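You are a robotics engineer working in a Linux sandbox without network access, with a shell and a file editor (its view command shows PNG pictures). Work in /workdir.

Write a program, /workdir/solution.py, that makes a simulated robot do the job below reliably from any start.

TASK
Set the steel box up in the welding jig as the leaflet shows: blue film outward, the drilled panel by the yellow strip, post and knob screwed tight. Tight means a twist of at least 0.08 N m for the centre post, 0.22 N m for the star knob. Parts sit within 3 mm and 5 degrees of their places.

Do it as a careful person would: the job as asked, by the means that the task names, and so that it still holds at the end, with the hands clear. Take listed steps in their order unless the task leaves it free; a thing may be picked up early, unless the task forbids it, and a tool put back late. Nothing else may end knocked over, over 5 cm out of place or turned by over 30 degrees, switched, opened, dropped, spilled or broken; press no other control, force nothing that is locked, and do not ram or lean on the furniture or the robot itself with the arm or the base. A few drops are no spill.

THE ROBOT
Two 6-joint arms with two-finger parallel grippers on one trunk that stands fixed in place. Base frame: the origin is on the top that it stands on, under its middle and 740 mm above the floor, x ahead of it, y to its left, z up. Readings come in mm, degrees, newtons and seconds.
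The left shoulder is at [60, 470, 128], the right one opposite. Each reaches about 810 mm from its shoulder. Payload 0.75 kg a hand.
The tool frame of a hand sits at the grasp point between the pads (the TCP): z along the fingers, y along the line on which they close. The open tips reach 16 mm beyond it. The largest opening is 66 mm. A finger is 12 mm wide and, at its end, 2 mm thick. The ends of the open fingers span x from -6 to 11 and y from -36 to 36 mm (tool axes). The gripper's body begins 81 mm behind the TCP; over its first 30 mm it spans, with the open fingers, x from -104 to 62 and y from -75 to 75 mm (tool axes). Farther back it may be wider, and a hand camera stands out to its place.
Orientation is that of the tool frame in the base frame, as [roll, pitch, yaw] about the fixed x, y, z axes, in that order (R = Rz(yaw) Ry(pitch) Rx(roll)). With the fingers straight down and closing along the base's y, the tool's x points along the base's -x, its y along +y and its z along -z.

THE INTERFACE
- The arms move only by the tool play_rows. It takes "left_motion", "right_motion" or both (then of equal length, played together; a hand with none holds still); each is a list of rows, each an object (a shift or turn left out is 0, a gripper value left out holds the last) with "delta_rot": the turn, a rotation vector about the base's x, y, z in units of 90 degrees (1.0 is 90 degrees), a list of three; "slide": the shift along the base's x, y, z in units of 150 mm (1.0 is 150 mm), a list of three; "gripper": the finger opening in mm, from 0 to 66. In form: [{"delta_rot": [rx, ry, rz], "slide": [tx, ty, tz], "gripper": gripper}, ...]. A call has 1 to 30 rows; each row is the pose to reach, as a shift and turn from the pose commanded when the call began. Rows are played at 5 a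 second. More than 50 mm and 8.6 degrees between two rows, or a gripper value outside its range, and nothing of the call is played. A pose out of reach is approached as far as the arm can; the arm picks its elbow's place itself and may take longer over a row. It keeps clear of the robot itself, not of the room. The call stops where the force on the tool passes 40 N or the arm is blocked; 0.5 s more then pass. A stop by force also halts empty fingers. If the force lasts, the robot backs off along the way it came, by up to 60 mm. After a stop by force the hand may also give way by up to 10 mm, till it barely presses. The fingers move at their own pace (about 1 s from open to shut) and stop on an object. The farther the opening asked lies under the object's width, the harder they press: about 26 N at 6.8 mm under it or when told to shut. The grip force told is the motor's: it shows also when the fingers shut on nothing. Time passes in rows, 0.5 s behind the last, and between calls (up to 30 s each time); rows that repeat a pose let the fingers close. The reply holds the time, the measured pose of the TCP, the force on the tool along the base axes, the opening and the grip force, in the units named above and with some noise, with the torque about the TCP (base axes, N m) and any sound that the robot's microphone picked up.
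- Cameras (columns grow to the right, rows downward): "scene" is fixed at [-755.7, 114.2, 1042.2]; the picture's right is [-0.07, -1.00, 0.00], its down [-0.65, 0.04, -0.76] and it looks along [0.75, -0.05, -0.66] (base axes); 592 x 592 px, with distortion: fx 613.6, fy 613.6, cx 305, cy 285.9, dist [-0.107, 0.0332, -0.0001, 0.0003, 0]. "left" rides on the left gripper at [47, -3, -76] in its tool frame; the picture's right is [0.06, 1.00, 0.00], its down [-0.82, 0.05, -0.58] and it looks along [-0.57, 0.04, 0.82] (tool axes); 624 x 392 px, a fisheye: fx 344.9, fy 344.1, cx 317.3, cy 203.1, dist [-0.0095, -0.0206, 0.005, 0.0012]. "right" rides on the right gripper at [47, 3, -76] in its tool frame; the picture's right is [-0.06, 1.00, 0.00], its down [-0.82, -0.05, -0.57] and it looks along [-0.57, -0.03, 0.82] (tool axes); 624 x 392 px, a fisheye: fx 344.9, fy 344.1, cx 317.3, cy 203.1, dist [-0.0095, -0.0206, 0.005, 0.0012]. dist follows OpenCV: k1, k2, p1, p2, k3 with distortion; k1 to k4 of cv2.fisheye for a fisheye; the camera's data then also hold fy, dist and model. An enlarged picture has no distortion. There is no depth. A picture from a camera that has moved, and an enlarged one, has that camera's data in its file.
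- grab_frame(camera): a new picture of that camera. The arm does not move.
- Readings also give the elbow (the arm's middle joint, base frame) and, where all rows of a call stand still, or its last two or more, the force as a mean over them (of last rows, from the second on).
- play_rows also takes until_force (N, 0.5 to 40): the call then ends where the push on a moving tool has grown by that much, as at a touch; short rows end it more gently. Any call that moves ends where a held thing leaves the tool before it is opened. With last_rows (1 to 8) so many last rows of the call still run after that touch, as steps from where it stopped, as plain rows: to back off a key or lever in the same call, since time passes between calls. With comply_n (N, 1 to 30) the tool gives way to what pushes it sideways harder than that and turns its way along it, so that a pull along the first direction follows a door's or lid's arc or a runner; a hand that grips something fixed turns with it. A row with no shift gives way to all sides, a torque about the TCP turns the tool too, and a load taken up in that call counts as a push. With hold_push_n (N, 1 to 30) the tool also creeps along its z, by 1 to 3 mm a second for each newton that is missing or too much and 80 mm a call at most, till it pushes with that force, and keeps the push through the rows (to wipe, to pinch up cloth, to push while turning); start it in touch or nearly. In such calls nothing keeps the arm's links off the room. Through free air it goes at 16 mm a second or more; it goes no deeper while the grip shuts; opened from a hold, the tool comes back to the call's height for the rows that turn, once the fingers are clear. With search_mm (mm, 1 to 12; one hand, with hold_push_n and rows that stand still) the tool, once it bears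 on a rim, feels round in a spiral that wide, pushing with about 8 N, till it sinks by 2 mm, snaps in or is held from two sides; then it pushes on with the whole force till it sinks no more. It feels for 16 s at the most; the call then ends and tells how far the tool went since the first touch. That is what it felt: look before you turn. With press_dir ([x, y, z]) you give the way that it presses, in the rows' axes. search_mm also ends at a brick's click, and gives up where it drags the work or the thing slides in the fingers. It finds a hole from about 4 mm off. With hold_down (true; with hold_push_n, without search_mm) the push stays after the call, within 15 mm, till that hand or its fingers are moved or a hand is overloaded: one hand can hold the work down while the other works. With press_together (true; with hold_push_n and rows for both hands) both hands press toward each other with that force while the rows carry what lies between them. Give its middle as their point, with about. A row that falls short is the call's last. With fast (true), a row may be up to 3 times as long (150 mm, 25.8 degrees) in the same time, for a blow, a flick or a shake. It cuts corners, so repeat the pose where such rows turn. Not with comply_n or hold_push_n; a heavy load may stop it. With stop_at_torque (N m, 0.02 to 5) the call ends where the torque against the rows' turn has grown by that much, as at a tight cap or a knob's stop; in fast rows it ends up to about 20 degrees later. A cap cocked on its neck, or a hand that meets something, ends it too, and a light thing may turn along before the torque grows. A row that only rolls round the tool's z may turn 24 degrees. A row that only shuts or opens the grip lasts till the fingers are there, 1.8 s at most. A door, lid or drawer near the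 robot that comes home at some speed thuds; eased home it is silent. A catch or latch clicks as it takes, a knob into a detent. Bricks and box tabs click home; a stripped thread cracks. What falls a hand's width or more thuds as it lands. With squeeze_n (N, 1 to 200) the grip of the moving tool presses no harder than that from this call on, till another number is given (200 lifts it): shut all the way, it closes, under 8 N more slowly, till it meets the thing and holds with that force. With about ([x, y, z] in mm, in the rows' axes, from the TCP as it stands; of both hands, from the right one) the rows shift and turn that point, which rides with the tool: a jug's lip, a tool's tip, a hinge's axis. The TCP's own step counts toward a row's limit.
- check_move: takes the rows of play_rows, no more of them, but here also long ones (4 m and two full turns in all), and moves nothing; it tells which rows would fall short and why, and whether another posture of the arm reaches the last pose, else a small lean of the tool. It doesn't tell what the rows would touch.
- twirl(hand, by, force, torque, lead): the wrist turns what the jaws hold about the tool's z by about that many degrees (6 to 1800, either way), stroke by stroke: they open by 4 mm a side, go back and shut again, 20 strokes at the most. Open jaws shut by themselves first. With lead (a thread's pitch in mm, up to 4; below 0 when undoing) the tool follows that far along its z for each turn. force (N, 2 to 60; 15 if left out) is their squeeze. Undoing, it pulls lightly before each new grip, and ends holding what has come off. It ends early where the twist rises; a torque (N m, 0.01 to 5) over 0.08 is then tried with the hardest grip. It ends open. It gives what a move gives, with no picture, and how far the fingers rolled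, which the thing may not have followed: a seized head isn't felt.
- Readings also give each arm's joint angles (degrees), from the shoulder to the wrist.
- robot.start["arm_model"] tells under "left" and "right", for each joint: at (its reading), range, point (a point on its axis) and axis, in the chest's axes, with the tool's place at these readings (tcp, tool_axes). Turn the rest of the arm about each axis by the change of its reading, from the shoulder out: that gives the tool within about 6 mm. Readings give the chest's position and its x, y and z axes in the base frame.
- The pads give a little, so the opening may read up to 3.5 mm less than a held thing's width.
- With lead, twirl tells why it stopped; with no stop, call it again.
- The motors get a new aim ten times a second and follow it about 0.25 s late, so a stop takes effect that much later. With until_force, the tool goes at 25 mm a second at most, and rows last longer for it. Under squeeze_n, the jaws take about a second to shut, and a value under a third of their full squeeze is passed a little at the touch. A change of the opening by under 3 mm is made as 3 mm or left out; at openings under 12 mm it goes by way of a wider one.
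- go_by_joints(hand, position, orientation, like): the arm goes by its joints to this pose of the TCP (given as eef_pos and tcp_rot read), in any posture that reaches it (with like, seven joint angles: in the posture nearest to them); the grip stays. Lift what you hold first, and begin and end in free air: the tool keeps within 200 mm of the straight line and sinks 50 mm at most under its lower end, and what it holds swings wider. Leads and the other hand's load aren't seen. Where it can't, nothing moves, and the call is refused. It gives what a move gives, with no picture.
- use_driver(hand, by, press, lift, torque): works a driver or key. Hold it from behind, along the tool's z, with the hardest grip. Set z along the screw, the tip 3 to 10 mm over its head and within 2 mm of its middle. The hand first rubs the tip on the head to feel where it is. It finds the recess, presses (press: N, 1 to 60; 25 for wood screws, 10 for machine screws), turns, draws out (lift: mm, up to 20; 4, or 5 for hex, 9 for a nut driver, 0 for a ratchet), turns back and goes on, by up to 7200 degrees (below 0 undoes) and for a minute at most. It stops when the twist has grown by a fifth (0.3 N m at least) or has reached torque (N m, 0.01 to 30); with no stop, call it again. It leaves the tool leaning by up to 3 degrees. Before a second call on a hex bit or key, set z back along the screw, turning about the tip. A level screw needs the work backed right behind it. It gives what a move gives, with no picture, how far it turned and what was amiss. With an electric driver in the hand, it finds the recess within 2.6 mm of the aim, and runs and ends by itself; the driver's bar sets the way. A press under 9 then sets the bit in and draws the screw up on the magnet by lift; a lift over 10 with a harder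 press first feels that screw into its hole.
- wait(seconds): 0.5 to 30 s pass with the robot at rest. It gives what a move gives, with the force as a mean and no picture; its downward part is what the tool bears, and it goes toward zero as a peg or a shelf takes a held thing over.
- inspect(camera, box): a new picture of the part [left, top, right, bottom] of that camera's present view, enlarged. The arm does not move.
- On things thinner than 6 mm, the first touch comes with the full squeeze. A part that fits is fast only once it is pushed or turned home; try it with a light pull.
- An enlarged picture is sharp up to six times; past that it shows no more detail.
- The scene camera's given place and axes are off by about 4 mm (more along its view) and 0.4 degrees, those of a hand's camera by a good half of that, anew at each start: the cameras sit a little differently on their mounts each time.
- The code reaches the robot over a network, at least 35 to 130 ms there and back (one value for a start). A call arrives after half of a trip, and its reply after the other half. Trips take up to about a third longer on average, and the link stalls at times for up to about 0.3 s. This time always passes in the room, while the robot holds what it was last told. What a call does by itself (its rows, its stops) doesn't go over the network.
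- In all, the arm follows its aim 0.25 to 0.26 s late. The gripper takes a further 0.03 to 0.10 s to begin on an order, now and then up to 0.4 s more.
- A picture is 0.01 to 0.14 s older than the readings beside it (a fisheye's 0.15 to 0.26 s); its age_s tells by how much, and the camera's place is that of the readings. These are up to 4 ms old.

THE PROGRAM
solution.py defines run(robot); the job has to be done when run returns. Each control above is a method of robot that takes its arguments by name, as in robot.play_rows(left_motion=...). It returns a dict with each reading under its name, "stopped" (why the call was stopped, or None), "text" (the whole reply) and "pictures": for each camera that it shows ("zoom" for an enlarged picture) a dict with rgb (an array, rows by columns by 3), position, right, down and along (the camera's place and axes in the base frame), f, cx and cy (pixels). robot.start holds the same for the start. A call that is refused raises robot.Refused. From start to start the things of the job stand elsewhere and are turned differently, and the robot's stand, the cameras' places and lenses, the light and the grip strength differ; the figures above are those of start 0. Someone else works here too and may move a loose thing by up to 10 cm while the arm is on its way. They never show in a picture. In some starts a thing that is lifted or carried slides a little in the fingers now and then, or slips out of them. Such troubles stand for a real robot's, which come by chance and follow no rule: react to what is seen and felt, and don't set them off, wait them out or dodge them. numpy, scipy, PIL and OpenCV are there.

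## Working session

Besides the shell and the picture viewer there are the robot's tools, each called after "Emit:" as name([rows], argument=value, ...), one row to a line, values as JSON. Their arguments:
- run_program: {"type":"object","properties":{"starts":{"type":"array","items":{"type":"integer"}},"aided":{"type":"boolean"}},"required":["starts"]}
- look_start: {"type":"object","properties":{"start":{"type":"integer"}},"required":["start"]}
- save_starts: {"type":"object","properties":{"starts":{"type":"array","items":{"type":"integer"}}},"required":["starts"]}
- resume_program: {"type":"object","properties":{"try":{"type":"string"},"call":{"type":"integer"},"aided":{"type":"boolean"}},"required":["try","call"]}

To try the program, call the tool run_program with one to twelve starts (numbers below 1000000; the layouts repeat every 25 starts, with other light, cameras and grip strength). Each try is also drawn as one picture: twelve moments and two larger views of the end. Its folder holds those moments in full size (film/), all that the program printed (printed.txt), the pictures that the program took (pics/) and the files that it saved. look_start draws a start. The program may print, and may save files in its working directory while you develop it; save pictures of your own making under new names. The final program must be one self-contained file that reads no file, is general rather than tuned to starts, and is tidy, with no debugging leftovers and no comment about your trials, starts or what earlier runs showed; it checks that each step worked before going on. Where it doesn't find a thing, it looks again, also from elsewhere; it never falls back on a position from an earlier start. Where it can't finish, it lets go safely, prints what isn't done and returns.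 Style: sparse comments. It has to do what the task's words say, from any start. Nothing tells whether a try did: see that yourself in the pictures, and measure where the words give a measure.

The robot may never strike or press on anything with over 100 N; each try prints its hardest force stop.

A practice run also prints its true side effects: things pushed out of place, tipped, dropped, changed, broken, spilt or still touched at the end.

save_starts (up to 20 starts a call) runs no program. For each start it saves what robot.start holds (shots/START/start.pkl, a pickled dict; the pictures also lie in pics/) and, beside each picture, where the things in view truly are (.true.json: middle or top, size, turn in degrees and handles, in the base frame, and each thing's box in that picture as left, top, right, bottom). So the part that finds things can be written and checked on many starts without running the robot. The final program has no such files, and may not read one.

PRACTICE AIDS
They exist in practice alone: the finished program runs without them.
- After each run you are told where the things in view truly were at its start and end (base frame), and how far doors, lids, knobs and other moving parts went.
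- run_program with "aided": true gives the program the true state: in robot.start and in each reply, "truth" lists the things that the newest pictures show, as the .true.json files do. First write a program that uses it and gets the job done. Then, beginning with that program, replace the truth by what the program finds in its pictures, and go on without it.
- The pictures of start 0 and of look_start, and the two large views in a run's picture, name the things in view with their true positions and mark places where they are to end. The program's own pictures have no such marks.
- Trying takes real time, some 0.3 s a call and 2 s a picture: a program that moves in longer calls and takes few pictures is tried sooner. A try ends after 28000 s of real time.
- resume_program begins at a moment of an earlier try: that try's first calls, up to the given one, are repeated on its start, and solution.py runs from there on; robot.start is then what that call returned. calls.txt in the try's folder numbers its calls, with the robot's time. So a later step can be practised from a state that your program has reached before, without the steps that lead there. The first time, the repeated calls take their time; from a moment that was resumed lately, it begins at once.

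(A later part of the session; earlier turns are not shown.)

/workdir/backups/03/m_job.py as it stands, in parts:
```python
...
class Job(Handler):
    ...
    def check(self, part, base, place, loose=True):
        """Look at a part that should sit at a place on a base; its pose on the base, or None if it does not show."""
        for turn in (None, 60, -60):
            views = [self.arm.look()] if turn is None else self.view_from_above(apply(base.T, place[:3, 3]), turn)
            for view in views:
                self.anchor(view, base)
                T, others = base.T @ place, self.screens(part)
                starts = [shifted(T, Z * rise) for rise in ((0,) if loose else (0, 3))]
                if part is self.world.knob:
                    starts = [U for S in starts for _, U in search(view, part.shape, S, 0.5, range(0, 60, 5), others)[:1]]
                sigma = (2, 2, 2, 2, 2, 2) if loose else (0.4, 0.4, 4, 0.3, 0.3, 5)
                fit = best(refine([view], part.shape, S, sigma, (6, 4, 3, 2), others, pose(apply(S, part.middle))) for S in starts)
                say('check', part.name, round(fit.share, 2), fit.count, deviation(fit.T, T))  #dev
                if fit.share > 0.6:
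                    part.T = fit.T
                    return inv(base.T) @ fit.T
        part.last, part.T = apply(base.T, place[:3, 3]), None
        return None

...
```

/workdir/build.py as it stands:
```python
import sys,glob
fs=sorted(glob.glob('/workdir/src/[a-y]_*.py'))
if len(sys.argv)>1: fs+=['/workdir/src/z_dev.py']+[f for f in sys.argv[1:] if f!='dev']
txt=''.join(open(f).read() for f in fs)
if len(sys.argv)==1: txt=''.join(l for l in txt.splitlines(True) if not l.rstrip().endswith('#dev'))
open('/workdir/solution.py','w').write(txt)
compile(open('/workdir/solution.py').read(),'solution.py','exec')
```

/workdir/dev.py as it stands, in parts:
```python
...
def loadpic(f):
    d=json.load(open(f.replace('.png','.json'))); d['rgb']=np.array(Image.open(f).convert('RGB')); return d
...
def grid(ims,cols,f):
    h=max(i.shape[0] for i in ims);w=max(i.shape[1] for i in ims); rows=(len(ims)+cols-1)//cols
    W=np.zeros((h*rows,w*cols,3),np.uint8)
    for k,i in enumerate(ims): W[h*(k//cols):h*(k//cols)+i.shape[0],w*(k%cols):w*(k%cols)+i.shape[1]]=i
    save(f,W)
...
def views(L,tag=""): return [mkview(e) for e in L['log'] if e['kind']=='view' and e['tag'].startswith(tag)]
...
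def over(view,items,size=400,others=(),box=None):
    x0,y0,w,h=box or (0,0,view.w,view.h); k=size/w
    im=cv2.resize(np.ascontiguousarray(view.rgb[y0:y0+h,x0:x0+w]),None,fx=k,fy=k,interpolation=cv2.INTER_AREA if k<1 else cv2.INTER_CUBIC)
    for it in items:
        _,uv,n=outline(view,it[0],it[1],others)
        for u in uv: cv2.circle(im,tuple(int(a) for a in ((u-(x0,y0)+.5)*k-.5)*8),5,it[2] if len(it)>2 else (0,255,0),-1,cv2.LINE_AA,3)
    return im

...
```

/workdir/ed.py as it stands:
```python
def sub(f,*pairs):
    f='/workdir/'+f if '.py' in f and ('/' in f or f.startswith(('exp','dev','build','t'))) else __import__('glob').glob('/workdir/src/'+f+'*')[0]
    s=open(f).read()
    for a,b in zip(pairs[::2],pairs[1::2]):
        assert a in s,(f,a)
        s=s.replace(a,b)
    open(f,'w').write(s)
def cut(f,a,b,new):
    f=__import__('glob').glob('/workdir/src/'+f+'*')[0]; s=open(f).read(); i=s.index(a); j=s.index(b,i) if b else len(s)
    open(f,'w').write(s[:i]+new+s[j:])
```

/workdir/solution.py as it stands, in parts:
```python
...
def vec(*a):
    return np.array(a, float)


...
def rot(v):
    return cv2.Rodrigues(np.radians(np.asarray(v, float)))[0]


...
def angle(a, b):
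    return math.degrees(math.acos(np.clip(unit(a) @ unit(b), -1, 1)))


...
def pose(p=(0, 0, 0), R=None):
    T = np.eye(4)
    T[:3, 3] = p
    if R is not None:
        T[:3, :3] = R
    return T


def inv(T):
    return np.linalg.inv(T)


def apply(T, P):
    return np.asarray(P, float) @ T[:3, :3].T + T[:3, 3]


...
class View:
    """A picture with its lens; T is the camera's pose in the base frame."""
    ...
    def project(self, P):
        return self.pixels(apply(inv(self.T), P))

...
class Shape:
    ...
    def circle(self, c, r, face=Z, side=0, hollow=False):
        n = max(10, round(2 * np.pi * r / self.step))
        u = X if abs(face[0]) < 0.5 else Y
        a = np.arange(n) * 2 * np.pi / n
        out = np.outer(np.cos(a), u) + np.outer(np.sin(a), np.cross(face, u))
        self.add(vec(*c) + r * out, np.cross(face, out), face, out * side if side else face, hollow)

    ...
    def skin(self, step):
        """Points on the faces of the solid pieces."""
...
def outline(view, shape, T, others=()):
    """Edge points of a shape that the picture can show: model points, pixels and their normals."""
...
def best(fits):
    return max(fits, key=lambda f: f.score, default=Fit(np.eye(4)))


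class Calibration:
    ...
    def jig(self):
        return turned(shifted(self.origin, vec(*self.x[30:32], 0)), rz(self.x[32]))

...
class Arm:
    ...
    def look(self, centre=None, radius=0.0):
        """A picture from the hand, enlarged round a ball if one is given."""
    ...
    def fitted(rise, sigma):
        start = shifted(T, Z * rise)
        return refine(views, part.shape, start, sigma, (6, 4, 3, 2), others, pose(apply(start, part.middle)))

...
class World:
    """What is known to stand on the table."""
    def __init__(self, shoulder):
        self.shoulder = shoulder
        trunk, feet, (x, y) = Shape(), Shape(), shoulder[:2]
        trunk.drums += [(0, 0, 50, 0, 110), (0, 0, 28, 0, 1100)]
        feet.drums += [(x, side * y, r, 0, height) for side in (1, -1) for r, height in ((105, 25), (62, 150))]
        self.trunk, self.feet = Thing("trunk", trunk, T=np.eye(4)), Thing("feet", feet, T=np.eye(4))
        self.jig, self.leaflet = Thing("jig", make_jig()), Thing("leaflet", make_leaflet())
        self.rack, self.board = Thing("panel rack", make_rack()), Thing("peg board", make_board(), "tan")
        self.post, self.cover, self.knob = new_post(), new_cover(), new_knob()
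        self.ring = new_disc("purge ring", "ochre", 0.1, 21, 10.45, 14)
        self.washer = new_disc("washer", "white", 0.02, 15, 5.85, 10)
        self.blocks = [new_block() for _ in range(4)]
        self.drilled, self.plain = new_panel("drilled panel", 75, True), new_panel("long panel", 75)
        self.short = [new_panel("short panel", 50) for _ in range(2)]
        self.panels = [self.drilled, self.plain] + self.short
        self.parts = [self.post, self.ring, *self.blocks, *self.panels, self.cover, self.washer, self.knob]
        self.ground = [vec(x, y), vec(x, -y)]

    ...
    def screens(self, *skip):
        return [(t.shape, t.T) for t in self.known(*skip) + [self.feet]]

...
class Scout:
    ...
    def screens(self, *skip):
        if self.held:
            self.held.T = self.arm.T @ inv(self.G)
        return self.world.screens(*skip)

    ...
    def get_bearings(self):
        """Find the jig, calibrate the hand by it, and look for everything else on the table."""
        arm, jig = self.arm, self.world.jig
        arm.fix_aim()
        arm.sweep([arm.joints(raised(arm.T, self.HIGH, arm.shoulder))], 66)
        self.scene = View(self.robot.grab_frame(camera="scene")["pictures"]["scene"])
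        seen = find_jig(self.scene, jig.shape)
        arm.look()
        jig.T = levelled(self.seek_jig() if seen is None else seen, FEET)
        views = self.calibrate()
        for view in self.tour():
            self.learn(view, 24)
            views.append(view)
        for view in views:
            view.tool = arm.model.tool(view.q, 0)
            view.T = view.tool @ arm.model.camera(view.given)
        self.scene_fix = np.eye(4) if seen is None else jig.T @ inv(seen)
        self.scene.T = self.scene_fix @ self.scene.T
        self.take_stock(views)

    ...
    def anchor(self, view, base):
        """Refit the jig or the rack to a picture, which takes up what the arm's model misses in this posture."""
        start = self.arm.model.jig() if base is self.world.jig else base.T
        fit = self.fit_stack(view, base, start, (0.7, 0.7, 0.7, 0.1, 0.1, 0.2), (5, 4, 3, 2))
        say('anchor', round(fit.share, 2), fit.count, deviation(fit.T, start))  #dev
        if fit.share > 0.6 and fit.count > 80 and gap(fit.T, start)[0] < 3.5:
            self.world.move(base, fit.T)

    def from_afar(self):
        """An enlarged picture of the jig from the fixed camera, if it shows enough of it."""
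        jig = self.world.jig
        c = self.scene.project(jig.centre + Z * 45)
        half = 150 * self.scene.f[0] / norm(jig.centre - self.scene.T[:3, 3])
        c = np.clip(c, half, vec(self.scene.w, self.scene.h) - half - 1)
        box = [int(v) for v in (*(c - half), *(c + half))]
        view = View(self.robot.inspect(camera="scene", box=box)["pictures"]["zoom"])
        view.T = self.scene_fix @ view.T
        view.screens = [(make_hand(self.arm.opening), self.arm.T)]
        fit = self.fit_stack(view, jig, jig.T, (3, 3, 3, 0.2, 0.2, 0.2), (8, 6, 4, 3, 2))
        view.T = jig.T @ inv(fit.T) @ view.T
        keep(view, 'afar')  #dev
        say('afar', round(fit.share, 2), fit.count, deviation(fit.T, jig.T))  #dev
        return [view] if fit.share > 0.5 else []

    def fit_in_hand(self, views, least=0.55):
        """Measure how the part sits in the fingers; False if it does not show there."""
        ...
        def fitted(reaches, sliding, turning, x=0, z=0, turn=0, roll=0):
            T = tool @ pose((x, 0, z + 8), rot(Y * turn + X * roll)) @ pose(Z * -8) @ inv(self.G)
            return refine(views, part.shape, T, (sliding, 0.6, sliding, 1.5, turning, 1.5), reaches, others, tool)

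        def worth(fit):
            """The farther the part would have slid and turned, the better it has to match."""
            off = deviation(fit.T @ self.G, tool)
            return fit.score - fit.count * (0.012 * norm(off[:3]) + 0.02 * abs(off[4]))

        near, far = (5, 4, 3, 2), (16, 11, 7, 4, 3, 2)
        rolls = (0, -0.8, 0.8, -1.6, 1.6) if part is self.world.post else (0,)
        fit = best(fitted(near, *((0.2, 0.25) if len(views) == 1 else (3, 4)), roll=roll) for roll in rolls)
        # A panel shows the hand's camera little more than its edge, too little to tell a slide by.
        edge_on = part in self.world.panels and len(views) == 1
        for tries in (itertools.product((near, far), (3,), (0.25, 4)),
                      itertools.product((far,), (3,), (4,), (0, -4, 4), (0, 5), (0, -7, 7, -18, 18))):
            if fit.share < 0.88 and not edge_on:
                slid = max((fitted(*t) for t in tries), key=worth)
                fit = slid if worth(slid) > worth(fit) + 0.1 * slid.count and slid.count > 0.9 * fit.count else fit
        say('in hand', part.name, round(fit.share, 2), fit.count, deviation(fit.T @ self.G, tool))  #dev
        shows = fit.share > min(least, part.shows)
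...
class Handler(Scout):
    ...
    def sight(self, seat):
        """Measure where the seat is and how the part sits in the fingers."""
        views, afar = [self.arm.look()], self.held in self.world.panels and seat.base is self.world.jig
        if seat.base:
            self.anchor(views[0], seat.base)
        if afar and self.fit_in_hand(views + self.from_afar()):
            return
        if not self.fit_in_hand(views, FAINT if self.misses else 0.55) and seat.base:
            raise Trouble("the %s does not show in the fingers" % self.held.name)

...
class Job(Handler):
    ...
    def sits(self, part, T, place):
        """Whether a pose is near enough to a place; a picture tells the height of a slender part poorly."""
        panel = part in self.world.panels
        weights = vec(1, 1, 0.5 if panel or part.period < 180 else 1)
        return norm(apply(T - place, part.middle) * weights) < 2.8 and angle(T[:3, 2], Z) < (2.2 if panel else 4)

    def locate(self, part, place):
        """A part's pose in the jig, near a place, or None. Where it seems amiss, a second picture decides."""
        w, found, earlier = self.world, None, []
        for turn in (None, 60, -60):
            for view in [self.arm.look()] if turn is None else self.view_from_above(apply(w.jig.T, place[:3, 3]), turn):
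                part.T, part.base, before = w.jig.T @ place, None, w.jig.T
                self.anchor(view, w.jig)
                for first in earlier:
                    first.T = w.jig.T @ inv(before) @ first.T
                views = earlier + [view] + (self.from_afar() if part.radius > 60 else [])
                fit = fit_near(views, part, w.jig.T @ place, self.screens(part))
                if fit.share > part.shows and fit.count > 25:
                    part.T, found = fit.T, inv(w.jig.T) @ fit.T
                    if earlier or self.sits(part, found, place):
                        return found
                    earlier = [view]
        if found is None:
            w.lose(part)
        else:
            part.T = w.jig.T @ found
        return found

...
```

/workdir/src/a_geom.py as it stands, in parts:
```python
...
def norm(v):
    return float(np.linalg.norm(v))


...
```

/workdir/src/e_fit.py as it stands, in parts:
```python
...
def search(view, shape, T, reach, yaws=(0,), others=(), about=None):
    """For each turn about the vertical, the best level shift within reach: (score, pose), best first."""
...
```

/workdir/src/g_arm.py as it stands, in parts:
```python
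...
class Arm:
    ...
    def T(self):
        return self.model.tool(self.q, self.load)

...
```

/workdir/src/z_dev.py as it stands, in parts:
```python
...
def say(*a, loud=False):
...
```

```bash
cd /workdir; python3 - <<'E'
import pickle,numpy as np
np.set_printoptions(precision=1,suppress=True,linewidth=200)
R=pickle.load(open('/tmp/R.pkl','rb'))
bad={(r['run'],r['qi']) for r in R if any(abs(r[k]['err'])>1.55 for k in ('none','old','tight'))}
for r in R:
    if (r['run'],r['qi']) in bad:
        print(r['run'],r['kind'][:5],r['n'],r['si'],'none %.1f'%r['none']['err'],*['| %s e%.1f z%.1f n%d %.2f %d'%(k,r[k]['err'],r[k]['ez'],r[k]['n'],r[k]['share'],r[k]['count']) for k in ('old','tight')],r['tight']['dev'][[0,2,4]])
n=np.array([r['tight']['n'] for r in R]); print(np.percentile(n,[0,1,2,3,5,10,25,50]))
print(sorted({(r['run'],r['kind'],r['tight']['n']) for r in R if r['tight']['n']<110 and r['si']==0}))
E
```

```text
041_start78 drill 55 0 none -0.1 | old e2.2 z1.7 n324 0.91 380 | tight e2.4 z1.6 n325 0.91 382 [2.2 3.9 0.3]
041_start78 drill 57 1 none -0.1 | old e1.8 z1.6 n339 0.92 377 | tight e1.9 z1.5 n339 0.93 380 [-0.4  0.2 -0. ]
041_start78 drill 59 2 none 0.1 | old e1.8 z2.7 n267 0.88 298 | tight e1.9 z2.4 n268 0.87 296 [ 0.2 -0.  -0.5]
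041_start83 short 104 0 none 1.4 | old e0.5 z-0.6 n142 0.88 186 | tight e0.6 z-0.1 n142 0.89 178 [-0.6  0.2 -0.2]
041_start83 short 106 1 none 1.7 | old e0.5 z-0.2 n82 0.94 143 | tight e0.6 z-0.2 n86 0.95 145 [-0.4  0.3  0.1]
041_start83 short 108 2 none 1.7 | old e0.4 z-0.8 n30 0.89 89 | tight e0.6 z-0.4 n30 0.93 55 [-0. -0.  0.]
041_start86 long 60 0 none -1.4 | old e-5.2 z4.9 n163 0.67 192 | tight e-5.4 z4.9 n163 0.67 193 [ 4.1  0.4 -0.1]
041_start86 long 62 1 none -0.8 | old e0.8 z0.0 n167 0.90 228 | tight e0.6 z-0.1 n167 0.91 229 [-5.6  5.1  0.4]
041_start86 long 64 2 none -2.1 | old e-0.4 z-0.8 n123 0.89 186 | tight e-0.7 z-0.6 n123 0.90 188 [ 0.1  0.1 -0. ]
042_start90 drill 53 0 none -0.4 | old e-0.0 z0.2 n294 0.90 354 | tight e-0.3 z-0.3 n294 0.91 356 [ 0.  -0.3  0.2]
042_start90 drill 55 1 none -0.9 | old e-1.7 z-0.6 n292 0.91 361 | tight e-1.0 z-0.9 n292 0.92 358 [-0.1 -0.2 -0.2]
042_start90 drill 57 2 none -0.9 | old e-0.5 z0.2 n208 0.90 285 | tight e-0.3 z0.1 n208 0.89 281 [ 0.7 -0.5  0.1]
042_start95 short 69 0 none 0.4 | old e-0.3 z-0.9 n167 0.88 214 | tight e-0.0 z0.1 n167 0.90 218 [-0.7  4.5  0.3]
042_start95 short 71 1 none 0.5 | old e-0.6 z-0.9 n144 0.91 189 | tight e-0.3 z0.1 n145 0.91 200 [-0.1  0.1 -0.2]
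042_start95 short 73 2 none -2.5 | old e-1.4 z-1.3 n122 0.88 147 | tight e-1.5 z-1.8 n122 0.89 149 [-2.2  2.9  5.6]
042_start95 short 76 3 none -1.9 | old e-1.9 z-3.8 n157 0.85 185 | tight e-1.4 z-2.0 n157 0.89 196 [ 0.2 -0.5 -0.1]
043_start46 short 108 0 none -0.7 | old e0.4 z0.7 n145 0.82 188 | tight e0.5 z0.8 n145 0.81 183 [ 1.2 -0.8 -0.1]
043_start46 short 110 1 none -0.3 | old e0.7 z0.0 n95 0.81 136 | tight e0.7 z0.3 n96 0.85 140 [ 0.   0.2 -0.2]
043_start46 short 112 2 none -2.4 | old e1.4 z-0.9 n29 0.74 114 | tight e-1.4 z-0.5 n29 0.67 79 [0. 0. 0.]
043_start46 short 115 3 none -2.1 | old e0.3 z-0.4 n145 0.83 192 | tight e0.3 z-0.4 n145 0.81 192 [-1.4  0.2  4.3]
043_start46 short 124 0 none 0.2 | old e-0.4 z0.0 n226 0.88 252 | tight e-0.2 z-0.2 n226 0.89 253 [ 0.  -0.3  0.5]
043_start46 short 126 1 none -1.7 | old e-0.9 z1.4 n200 0.92 242 | tight e-1.3 z1.8 n199 0.89 233 [-0.9 -1.   0. ]
043_start46 short 128 2 none 0.1 | old e0.5 z-0.1 n137 0.91 171 | tight e0.5 z0.1 n125 0.91 170 [-0.1  1.6  0.2]
043_start52 drill 56 0 none -0.0 | old e1.6 z1.9 n264 0.88 308 | tight e-0.3 z-0.0 n264 0.92 322 [ 0.1  3.7 -0.4]
043_start52 drill 58 1 none 0.1 | old e1.4 z2.0 n269 0.86 298 | tight e-0.1 z0.4 n267 0.89 310 [ 0.   0.1 -0.1]
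043_start52 drill 60 2 none -0.1 | old e0.3 z0.3 n207 0.90 266 | tight e-0.1 z0.3 n205 0.89 263 [ 0.  -0.   0.4]
043_start92 drill 55 0 none 1.6 | old e-0.0 z0.1 n311 0.90 387 | tight e0.5 z0.3 n311 0.91 389 [-1.1 -0.8  0.1]
043_start92 drill 57 1 none 1.1 | old e-0.4 z-0.3 n314 0.90 392 | tight e-0.3 z-0.3 n316 0.90 391 [-0.4 -0.2 -0. ]
043_start92 drill 59 2 none 0.9 | old e-0.3 z0.3 n225 0.86 301 | tight e-0.4 z0.2 n225 0.87 302 [ 0.1  0.1 -0. ]
043_start92 long 64 0 none -2.3 | old e-0.5 z0.5 n180 0.77 251 | tight e-0.6 z0.4 n179 0.76 249 [ 1.9 -0.7 -0.4]
043_start92 long 66 1 none -1.6 | old e-0.5 z0.1 n166 0.78 217 | tight e-0.2 z-0.3 n166 0.78 226 [-0.2 -0.1 -0.2]
043_start92 long 68 2 none -1.6 | old e-0.7 z0.9 n118 0.85 199 | tight e-0.4 z0.6 n118 0.85 199 [-0.2 -0.   0. ]
046_start57 drill 53 0 none 0.5 | old e2.0 z-1.1 n333 0.93 385 | tight e1.4 z-0.5 n333 0.92 385 [0.7 0.6 0.2]
046_start57 drill 55 1 none 0.6 | old e1.2 z-0.6 n334 0.91 375 | tight e1.3 z-0.8 n332 0.91 378 [ 0.  -0.5 -0.3]
046_start57 drill 57 2 none 0.3 | old e0.6 z-0.3 n252 0.93 314 | tight e0.8 z-0.5 n252 0.93 315 [-0.3 -0.1  0.1]
046_start57 short 71 0 none -0.1 | old e0.1 z-0.1 n148 0.76 155 | tight e-0.0 z-0.1 n148 0.75 154 [ 0.5 -1.  -0.7]
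046_start57 short 73 1 none 0.1 | old e0.1 z-0.2 n84 0.83 119 | tight e0.1 z-0.0 n84 0.83 119 [-0.   0.2  0. ]
046_start57 short 75 2 none 3.0 | old e0.3 z0.4 n40 0.76 74 | tight e3.0 z0.4 n40 0.82 50 [0. 0. 0.]
046_start57 short 78 3 none 3.1 | old e-0.9 z0.5 n145 0.76 155 | tight e-0.8 z0.4 n145 0.74 152 [ 0.6 -0.8 -6.9]
046_start57 short 87 0 none 0.1 | old e-0.1 z0.6 n227 0.91 264 | tight e-0.1 z0.5 n227 0.91 265 [-0.3 -0.5  0. ]
046_start57 short 89 1 none 0.2 | old e-0.5 z0.3 n205 0.94 250 | tight e-0.4 z0.6 n205 0.94 253 [-0.3  0.6 -0.1]
046_start57 short 91 2 none -1.4 | old e-0.1 z-0.7 n148 0.93 196 | tight e-0.1 z-0.7 n146 0.92 194 [-2.1  0.2  6.2]
046_start57 short 94 3 none -1.8 | old e-0.3 z-0.0 n234 0.89 264 | tight e-0.3 z-0.1 n234 0.88 262 [ 0.1 -0.4 -0. ]
046_start62 drill 59 0 none 0.5 | old e-0.1 z-0.0 n318 0.92 367 | tight e-0.1 z0.0 n318 0.91 363 [-0.6 -0.5 -0. ]
046_start62 drill 61 1 none 1.1 | old e1.8 z1.3 n314 0.89 349 | tight e0.9 z0.4 n314 0.87 341 [ 0.3 -0.6  0.3]
046_start62 drill 63 2 none 0.3 | old e-0.2 z-0.2 n226 0.86 269 | tight e-0.7 z-0.3 n224 0.88 274 [-0.7  0.9 -0.2]
047_start72 drill 54 0 none -0.3 | old e-1.2 z0.3 n286 0.91 333 | tight e-0.5 z-0.2 n286 0.90 332 [-0.1 -0.2 -0.1]
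047_start72 drill 56 1 none -0.2 | old e-1.9 z0.2 n282 0.90 329 | tight e-0.5 z-0.2 n285 0.91 334 [-0.1  0.  -0.1]
047_start72 drill 58 2 none 0.5 | old e-1.4 z-0.2 n200 0.81 233 | tight e-1.5 z-0.1 n202 0.83 237 [-1.2  0.2 -0.9]
047_start73 short 79 0 none 0.2 | old e0.0 z-0.2 n221 0.89 248 | tight e0.1 z-0.1 n221 0.85 240 [-0.2 -0.7  0. ]
047_start73 short 81 1 none 1.9 | old e-0.1 z-0.7 n197 0.93 247 | tight e0.8 z0.5 n195 0.95 259 [-0.7 -0.4 -0.4]
047_start73 short 83 2 none 0.4 | old e0.4 z0.6 n145 0.92 173 | tight e0.2 z0.3 n143 0.87 156 [0.8 0.5 0.2]
049_start100 drill 55 0 none 0.2 | old e2.0 z-0.6 n278 0.95 362 | tight e0.5 z-0.2 n278 0.95 362 [ 0.3 -0.3 -0.1]
049_start100 drill 57 1 none -0.6 | old e1.1 z-1.0 n274 0.92 365 | tight e0.0 z-0.5 n274 0.94 371 [ 0.3 -0.1  0. ]
049_start100 drill 59 2 none 0.0 | old e0.9 z-0.4 n209 0.89 292 | tight e0.5 z-0.3 n208 0.86 283 [-0.1  0.1  0. ]
049_start102 drill 52 0 none -0.7 | old e0.9 z0.7 n285 0.92 337 | tight e-0.8 z-0.2 n285 0.92 338 [-0.   0.1 -0.1]
049_start102 drill 54 1 none 0.2 | old e2.1 z0.5 n282 0.90 328 | tight e-0.0 z-0.8 n282 0.90 327 [-0.  -0.1 -0.1]
049_start102 drill 56 2 none -0.5 | old e-1.5 z-0.2 n196 0.85 238 | tight e-0.9 z-0.3 n196 0.87 243 [-0.   0.1 -0.2]
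049_start104 drill 56 0 none 7.8 | old e0.2 z0.5 n246 0.95 332 | tight e0.1 z0.4 n246 0.95 332 [-7.9 -0.6  0.1]
049_start104 drill 58 1 none 7.8 | old e-0.1 z0.7 n260 0.92 321 | tight e0.0 z0.1 n261 0.93 324 [-0.  -0.2  0.1]
049_start104 drill 60 2 none 7.2 | old e-0.5 z0.9 n199 0.90 258 | tight e-0.4 z0.3 n204 0.91 261 [ 0.1 -0.3 -0.1]
049_start104 long 65 0 none -0.5 | old e0.2 z0.2 n165 0.78 194 | tight e0.2 z0.2 n165 0.78 194 [ 0.6 -1.2  0.1]
049_start104 long 67 1 none -1.3 | old e-1.5 z-0.6 n164 0.80 195 | tight e-1.6 z-0.6 n164 0.80 196 [-0.8  1.  -0.1]
049_start104 long 69 2 none -0.6 | old e-1.8 z-1.5 n120 0.76 154 | tight e-1.8 z-1.5 n120 0.77 156 [-0.8  1.  -0.3]
049_start105 long 64 0 none -1.2 | old e0.3 z0.5 n171 0.89 242 | tight e-0.4 z0.2 n171 0.89 241 [ 0.5 -0.5  0.3]
049_start105 long 66 1 none -1.8 | old e-0.8 z0.8 n168 0.89 235 | tight e-0.8 z0.1 n169 0.89 233 [ 0.3 -0.6 -0.1]
049_start105 long 68 2 none -1.6 | old e0.1 z-0.1 n122 0.80 176 | tight e-0.4 z0.2 n122 0.80 176 [0.1 0.1 0.1]
049_start107 long 67 0 none -0.8 | old e-0.8 z-0.4 n174 0.90 242 | tight e-0.7 z-0.5 n147 0.90 213 [-0.1 -0.2  0.2]
049_start107 long 69 1 none -0.6 | old e2.6 z3.1 n174 0.88 239 | tight e2.6 z3.1 n174 0.89 239 [ 3.2 -2.4  0.1]
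049_start107 long 71 2 none -1.3 | old e-0.4 z0.5 n173 0.81 217 | tight e-0.5 z0.4 n154 0.80 209 [-2.8  2.1  0.6]
049_start107 long 73 3 none -0.8 | old e0.4 z0.6 n128 0.82 175 | tight e0.2 z0.4 n128 0.81 179 [ 0.1 -0.1  0.2]
049_start108 short 73 0 none 0.5 | old e0.3 z0.6 n143 0.83 244 | tight e0.4 z0.5 n143 0.80 229 [ 0.2 -0.3 -0.3]
049_start108 short 75 1 none 1.4 | old e0.8 z-0.0 n81 0.87 193 | tight e1.2 z0.1 n81 0.83 187 [-0.1  0.1 -0.1]
049_start108 short 77 2 none 3.3 | old e0.8 z-2.0 n54 0.86 108 | tight e0.7 z-1.3 n68 0.74 111 [ 0.7  0.9 -4.8]
051_start120 long 61 0 none -1.7 | old e-0.9 z0.3 n169 0.83 287 | tight e-1.0 z0.3 n169 0.83 288 [ 0.4 -0.6  0.5]
051_start120 long 63 1 none -1.3 | old e-1.2 z-1.2 n161 0.82 254 | tight e-1.3 z-1.3 n161 0.82 248 [-0.7  1.6 -0. ]
051_start120 long 65 2 none -0.7 | old e0.1 z0.2 n129 0.83 222 | tight e0.0 z0.2 n128 0.80 214 [ 0.7 -1.4  0.1]
051_start120 short 79 0 none -1.0 | old e-1.6 z0.2 n142 0.79 190 | tight e-1.6 z0.2 n142 0.81 191 [ 0.7 -1.3 -0.3]
051_start120 short 81 1 none -0.5 | old e-0.6 z0.9 n75 0.87 146 | tight e-1.1 z1.0 n75 0.86 147 [ 0.  0. -0.]
051_start120 short 83 2 none -0.8 | old e0.2 z0.4 n35 0.92 97 | tight e-1.5 z1.2 n35 0.86 62 [0. 0. 0.]
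051_start120 short 86 3 none -0.7 | old e-0.7 z0.3 n141 0.81 192 | tight e-0.7 z0.3 n141 0.81 191 [-0.   0.2 -1. ]
051_start121 long 62 0 none -1.8 | old e-0.4 z-0.1 n164 0.86 209 | tight e-0.5 z-0.0 n164 0.86 210 [-1.4 -0.2  0.1]
051_start121 long 64 1 none -0.9 | old e0.7 z-0.1 n156 0.89 212 | tight e0.4 z0.1 n156 0.89 213 [-0.   0.1 -0. ]
051_start121 long 66 2 none -1.4 | old e-0.0 z0.4 n117 0.90 179 | tight e-0.1 z0.4 n117 0.89 177 [ 0.1  0.1 -0.1]
051_start122 short 80 0 none 1.4 | old e0.8 z-0.1 n149 0.86 182 | tight e0.7 z-0.1 n149 0.87 180 [-0.8 -0.6  0.2]
051_start122 short 82 1 none 1.6 | old e0.5 z-0.2 n84 0.95 146 | tight e0.5 z-0.3 n84 0.95 146 [-0.1  0.7 -0.4]
051_start122 short 84 2 none 0.8 | old e-0.2 z0.1 n29 0.92 98 | tight e-0.3 z-0.1 n29 0.89 67 [0. 0. 0.]
051_start128 drill 57 0 none -0.1 | old e3.0 z-1.8 n295 0.95 351 | tight e0.3 z-0.4 n294 0.94 350 [ 0.4 -0.2  0.1]
051_start128 drill 59 1 none 0.4 | old e2.4 z-2.1 n290 0.92 343 | tight e0.9 z-1.0 n292 0.92 346 [0.  0.2 0.1]
051_start128 drill 61 2 none -0.1 | old e-0.6 z0.1 n207 0.89 259 | tight e-1.3 z0.6 n208 0.88 260 [-1.7 -1.4 -0.1]
[  0.   21.2  26.   28.   30.   70.  120.  166. ]
[('042_start93', 'long', 9), ('042_start98', 'short', 103), ('047_start70', 'long', 30), ('049_start100', 'long', 52), ('051_start128', 'long', 0)]
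```

```bash
cd /workdir; cat > t97.py <<'E'
import glob,re,numpy as np
np.set_printoptions(precision=1,suppress=True,linewidth=200)
rows=[]
for d in sorted(glob.glob('runs/03[5-9]_start*')+glob.glob('runs/04[0-9]_start*')+glob.glob('runs/05*_start*')):
    try: s=open(d+'/say.txt').read().splitlines()
    except Exception: continue
    c=None; T={}
    for i,l in enumerate(s):
        m=re.match(r'\s+(TRUTH|HELD) (.*) \[(\S+) (\S+) (\S+)\] y(\S+) t(\S+)',l)
        if m:
            p=np.array([float(m[3]),float(m[4])])
            if 'post' in m[2] and m[1]=='TRUTH' and 73<float(m[5])<82:
                k=np.round((p-(314.8,251.1))/35.36); c=k*35.36+(314.8,251.1)
            if 'panel' in m[2] and c is not None and np.linalg.norm(p-c)<100: T[m[2].split()[0]]=(p,float(m[6]),float(m[5]),float(m[7]))
        m=re.search(r'check (\w+) panel (\d) (\S+) (\d+) \[(.*)\] loose (\S+) (\d+) \[(.*)\]',l)
        if m and m[1] in T:
            p,y,z,t=T[m[1]]; a=np.radians(np.round((y-45)/90)*90+45); u=np.array([np.cos(a),np.sin(a)])
            along=(p-c)@u; across=abs((p-c)@(-u[1],u[0]))
            nxt=' '.join(x for x in s[i+1:i+2])
            rows.append((d[5:],m[1],int(m[2]),along,across,z,t,float(m[3]),np.array(m[5].split(),float),float(m[6]),np.array(m[8].split(),float),'MOUNTED' in nxt))
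print(len(rows))
for kind in ('drilled','long','short'):
    R=[r for r in rows if r[1]==kind and r[11]]
    a=np.array([abs(r[3]) for r in R]); print(kind,len(R),'true along pct',np.percentile(a,[50,90,97,100]),'tight',np.percentile([abs(r[8][0]) for r in R],[50,90,97,100]),'loose',np.percentile([abs(r[10][0]) for r in R],[50,90,97,100]))
    for r in rows:
        if r[1]==kind and r[11] and (abs(r[3])>1.75 or abs(r[8][0])>1.3 or abs(r[10][0])>2): print('  ',r[0],r[2],'true %.1f %.1f z%.0f t%.0f'%r[3:7],r[7],r[8],r[9],r[10],r[11])
E
python3 t97.py
```

```text
115
drilled 29 true along pct [0.3 0.6 1.7 3.7] tight [0.2 0.7 1.1 2.4] loose [0.3 0.9 1.8 3.4]
   051_start128 2 true 3.7 50.7 z56 t0 0.94 [-2.4 -0.6 -0.8 -0.3  0.1  0.9] 0.96 [-3.4 -0.3 -0.4 -0.3  0.1  0.9] True
long 28 true along pct [0.3 0.6 0.8 0.8] tight [0.3 0.6 0.8 0.9] loose [0.4 0.9 1.1 1.1]
short 56 true along pct [0.2 0.8 0.9 0.9] tight [0.1 0.3 0.4 0.5] loose [0.3 1.1 1.3 1.8]
```

```bash
cd /workdir; cat > t98.py <<'E'
import glob,re,numpy as np
np.set_printoptions(precision=1,suppress=True,linewidth=200)
N=[];Ld=[]
for d in sorted(glob.glob('runs/03[5-9]_start*')+glob.glob('runs/04[0-9]_start*')+glob.glob('runs/05*_start*')):
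    try: s=open(d+'/say.txt').read().splitlines()
    except Exception: continue
    s=[l for l in s if not l.startswith(' ')]
    for i,l in enumerate(s):
        m=re.search(r'check (\w+) panel (\d) (\S+) (\d+) \[(.*)\] loose (\S+) (\d+) \[(.*)\]',l)
        if m and 'MOUNTED' in s[i+1]:
            t,lo=np.array(m[5].split(),float),np.array(m[8].split(),float)
            sc=lambda sh,n:n*(2-1/sh)
            f=lo if sc(float(m[6]),int(m[7]))>sc(float(m[3]),int(m[4]))+.15*int(m[7]) else t
            v=f[:3]+np.cross(np.radians(f[3:]),(0,0,35))
            N.append((np.linalg.norm(v*(1,1,.5)),d[5:],m[1],f is lo,f))
        m=re.search(r'landed (\S+) \[(.*)\]',l)
        if m and 'panel' in s[i-1] and 'TROUBLE' not in s[i+1]:
            Ld.append((abs(float(m[2].split()[0])),d[5:],s[i-1].split()[4],m[2]))
print(len(N),np.percentile([n[0] for n in N],[50,90,97,99]))
for n in sorted(N,key=lambda n:-n[0])[:10]: print('%.1f'%n[0],*n[1:])
print(len(Ld),np.percentile([n[0] for n in Ld],[50,90,97,99]))
for n in sorted(Ld,key=lambda n:-n[0])[:10]: print(*n)
E
python3 t98.py
```

```text
113 [0.4 0.7 0.9 1. ]
2.4 051_start128 drilled False [-2.4 -0.6 -0.8 -0.3  0.1  0.9]
1.0 047_start70 long False [-0.3 -0.7  0.5  0.3 -0.2  0.9]
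0.9 051_start122 long False [-0.9 -0.2  0.2  0.3  0.1  0.3]
0.9 049_start109 short False [ 0.1 -0.9 -0.4 -0.  -0.   0.4]
0.9 049_start102 drilled False [-0.9  0.1  0.3  0.  -0.   1. ]
0.9 047_start73 drilled False [ 0.8 -0.3 -0.2 -0.   0.1  0.3]
0.9 047_start71 short False [ 0.1 -0.9 -0.3 -0.  -0.1  0.1]
0.9 049_start104 long False [ 0.6 -0.6  0.2  0.2 -0.2  0.1]
0.8 051_start122 drilled False [-0.3  0.6 -0.2 -0.2 -0.2  0.1]
0.8 049_start108 long False [-0.8  0.   0.6  0.3  0.2  0. ]
397 [0.4 1.  1.6 3. ]
5.2 051_start128 long -5.2 -1.8 14.5 1.1 -0.0 0.1
4.8 038_start23 drilled -4.8 -0.1 -0.4 0.6 1.8 0.6
4.6 051_start128 drilled -4.6 -0.2 2.1 -0.9 0.5 0.7
3.6 049_start102 drilled -3.6 -0.3 -0.2 0.4 1.2 0.7
3.0 035_start29 short -3.0 -0.3 0.3 -1.0 0.7 1.6
2.1 046_start58 short -2.1 -0.6 2.0 -1.3 3.7 1.0
1.9 041_start75 long -1.9 -0.3 0.8 -0.7 1.0 0.9
1.9 043_start45 drilled 1.9 0.8 3.1 1.4 -0.2 0.5
1.9 049_start108 short -1.9 -2.2 3.1 -3.2 2.9 0.9
1.8 047_start69 short -1.8 0.2 0.5 -0.9 -0.3 0.4
```

```bash
cd /workdir; python3 - <<'E'
from ed import *
sub('i_world', """        trunk.drums += [(0, 0, 50, 0, 110), (0, 0, 28, 0, 1100)]
""", """        trunk.drums += [(0, 0, 50, 0, 110)]
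        trunk.slabs += [(pose((-85, 0, 330), rot(Y * -17.8)), vec(28, 28, 260)), (pose((-140, 0, 660)), vec(55, 70, 90))]
""")
sub('k_eyes', """        self.scene_fix = np.eye(4) if seen is None else jig.T @ inv(seen)
        self.scene.T = self.scene_fix @ self.scene.T
""", """        self.world.trunk.T = np.eye(4) if seen is None else jig.T @ inv(seen)
        self.scene.T = self.world.trunk.T @ self.scene.T
""")
sub('k_eyes', '''    def from_afar(self):
        """An enlarged picture of the jig from the fixed camera, if it shows enough of it."""
''', '''    def from_afar(self, part):
        """An enlarged picture of the jig from the fixed camera, if it shows enough of it and of a part."""
''')
sub('k_eyes', "view.T = self.scene_fix @ view.T", "view.T = self.world.trunk.T @ view.T")
sub('k_eyes', "        return [view] if fit.share > 0.5 else []", "        return [view] if fit.share > 0.5 and len(outline(view, part.shape, part.T, self.screens(part))[0]) > 20 else []")
sub('k_eyes', """        fit = best(fitted(near, *((0.2, 0.25) if len(views) == 1 else (3, 4)), roll=roll) for roll in rolls)
""", """        fit = best(fitted(near, 0.2, 0.25, roll=roll) for roll in rolls)
        if len(views) > 1:
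            slid = fitted(near, 3, 4)
            fit = slid if worth(slid) > worth(fit) + 0.03 * slid.count else fit
""")
sub('l_hands', """        views, afar = [self.arm.look()], self.held in self.world.panels and seat.base is self.world.jig
        if seat.base:
            self.anchor(views[0], seat.base)
        if afar and self.fit_in_hand(views + self.from_afar()):
            return
""", """        views = [self.arm.look()]
        if seat.base:
            self.anchor(views[0], seat.base)
        afar = self.from_afar(self.held) if self.held in self.world.panels and seat.base is self.world.jig else []
        if afar and self.fit_in_hand(views + afar):
            return
""")
sub('m_job', "self.from_afar() if", "self.from_afar(part) if")
sub('m_job', """        return norm(apply(T - place, part.middle) * weights) < 2.8 and angle(T[:3, 2], Z) < (2.2 if panel else 4)
""", """        off = vec(norm(apply(T - place, part.middle) * weights), angle(T[:3, 2], Z))
        return (off < ((2.1, 2.2) if panel else (2.8, 4))).all()
""")
E
python3 build.py && python3 lint.py; awk 'length>120' solution.py; python3 build.py dev; cat > t92.py <<'E'
from dev import *
ims=[]; w=World(vec(60,470,128))
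for d in ['051_start128','049_start107','051_start125','049_start100','050_start117','051_start126']:
    f=sorted(glob.glob('runs/'+d+'/pics/*scene.png'))
    v=View(loadpic(f[0]))
    im=over(v,[],430); k=430/v.w
    for p in w.trunk.shape.skin(25):
        u=(v.project(p)+.5)*k
        cv2.circle(im,tuple(int(a) for a in u),0,(0,255,0),-1)
    ims.append(im)
grid(ims,3,'/tmp/a.png')
E
python3 t92.py
```

```text
undefined names set()
unknown attributes {'go_by_joints', 'check_move', 'play_rows', 'grab_frame', '_replace', 'inspect', 'Refused', 'wait'}
unused set()
        trunk.slabs += [(pose((-85, 0, 330), rot(Y * -17.8)), vec(28, 28, 260)), (pose((-140, 0, 660)), vec(55, 70, 90))]
```

View /tmp/a.png

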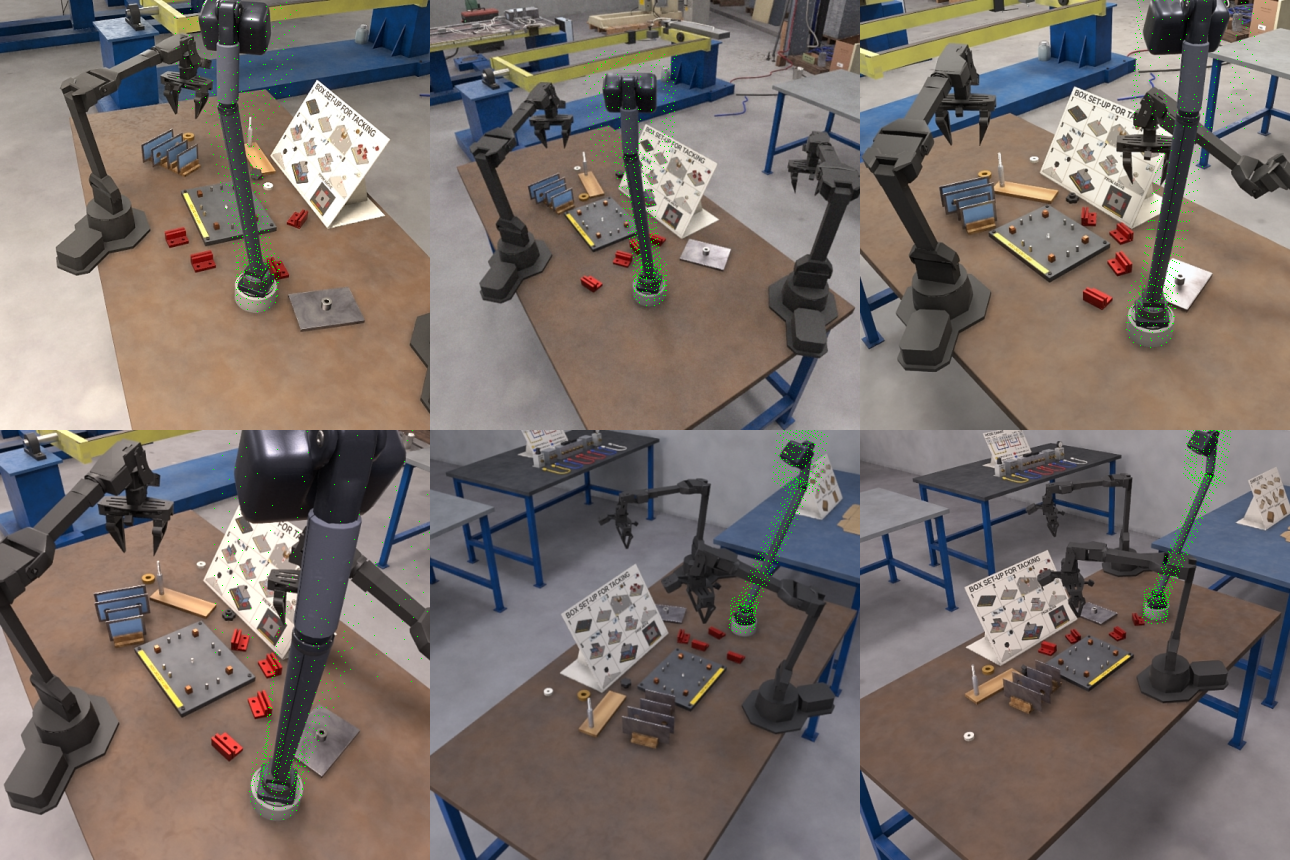

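```bash
cd /workdir; python3 - <<'E'
from ed import *
sub('i_world', """[(pose((-85, 0, 330), rot(Y * -17.8)), vec(28, 28, 260)), (pose((-140, 0, 660)), vec(55, 70, 90))]""", """[(pose((-105, 0, 392), rot(Y * -17.8)), vec(26, 26, 325))]""")
E
python3 build.py && python3 lint.py; awk 'length>120' solution.py; python3 build.py dev
```

```text
undefined names set()
unknown attributes {'go_by_joints', 'wait', 'play_rows', 'grab_frame', 'check_move', '_replace', 'Refused', 'inspect'}
unused set()
```

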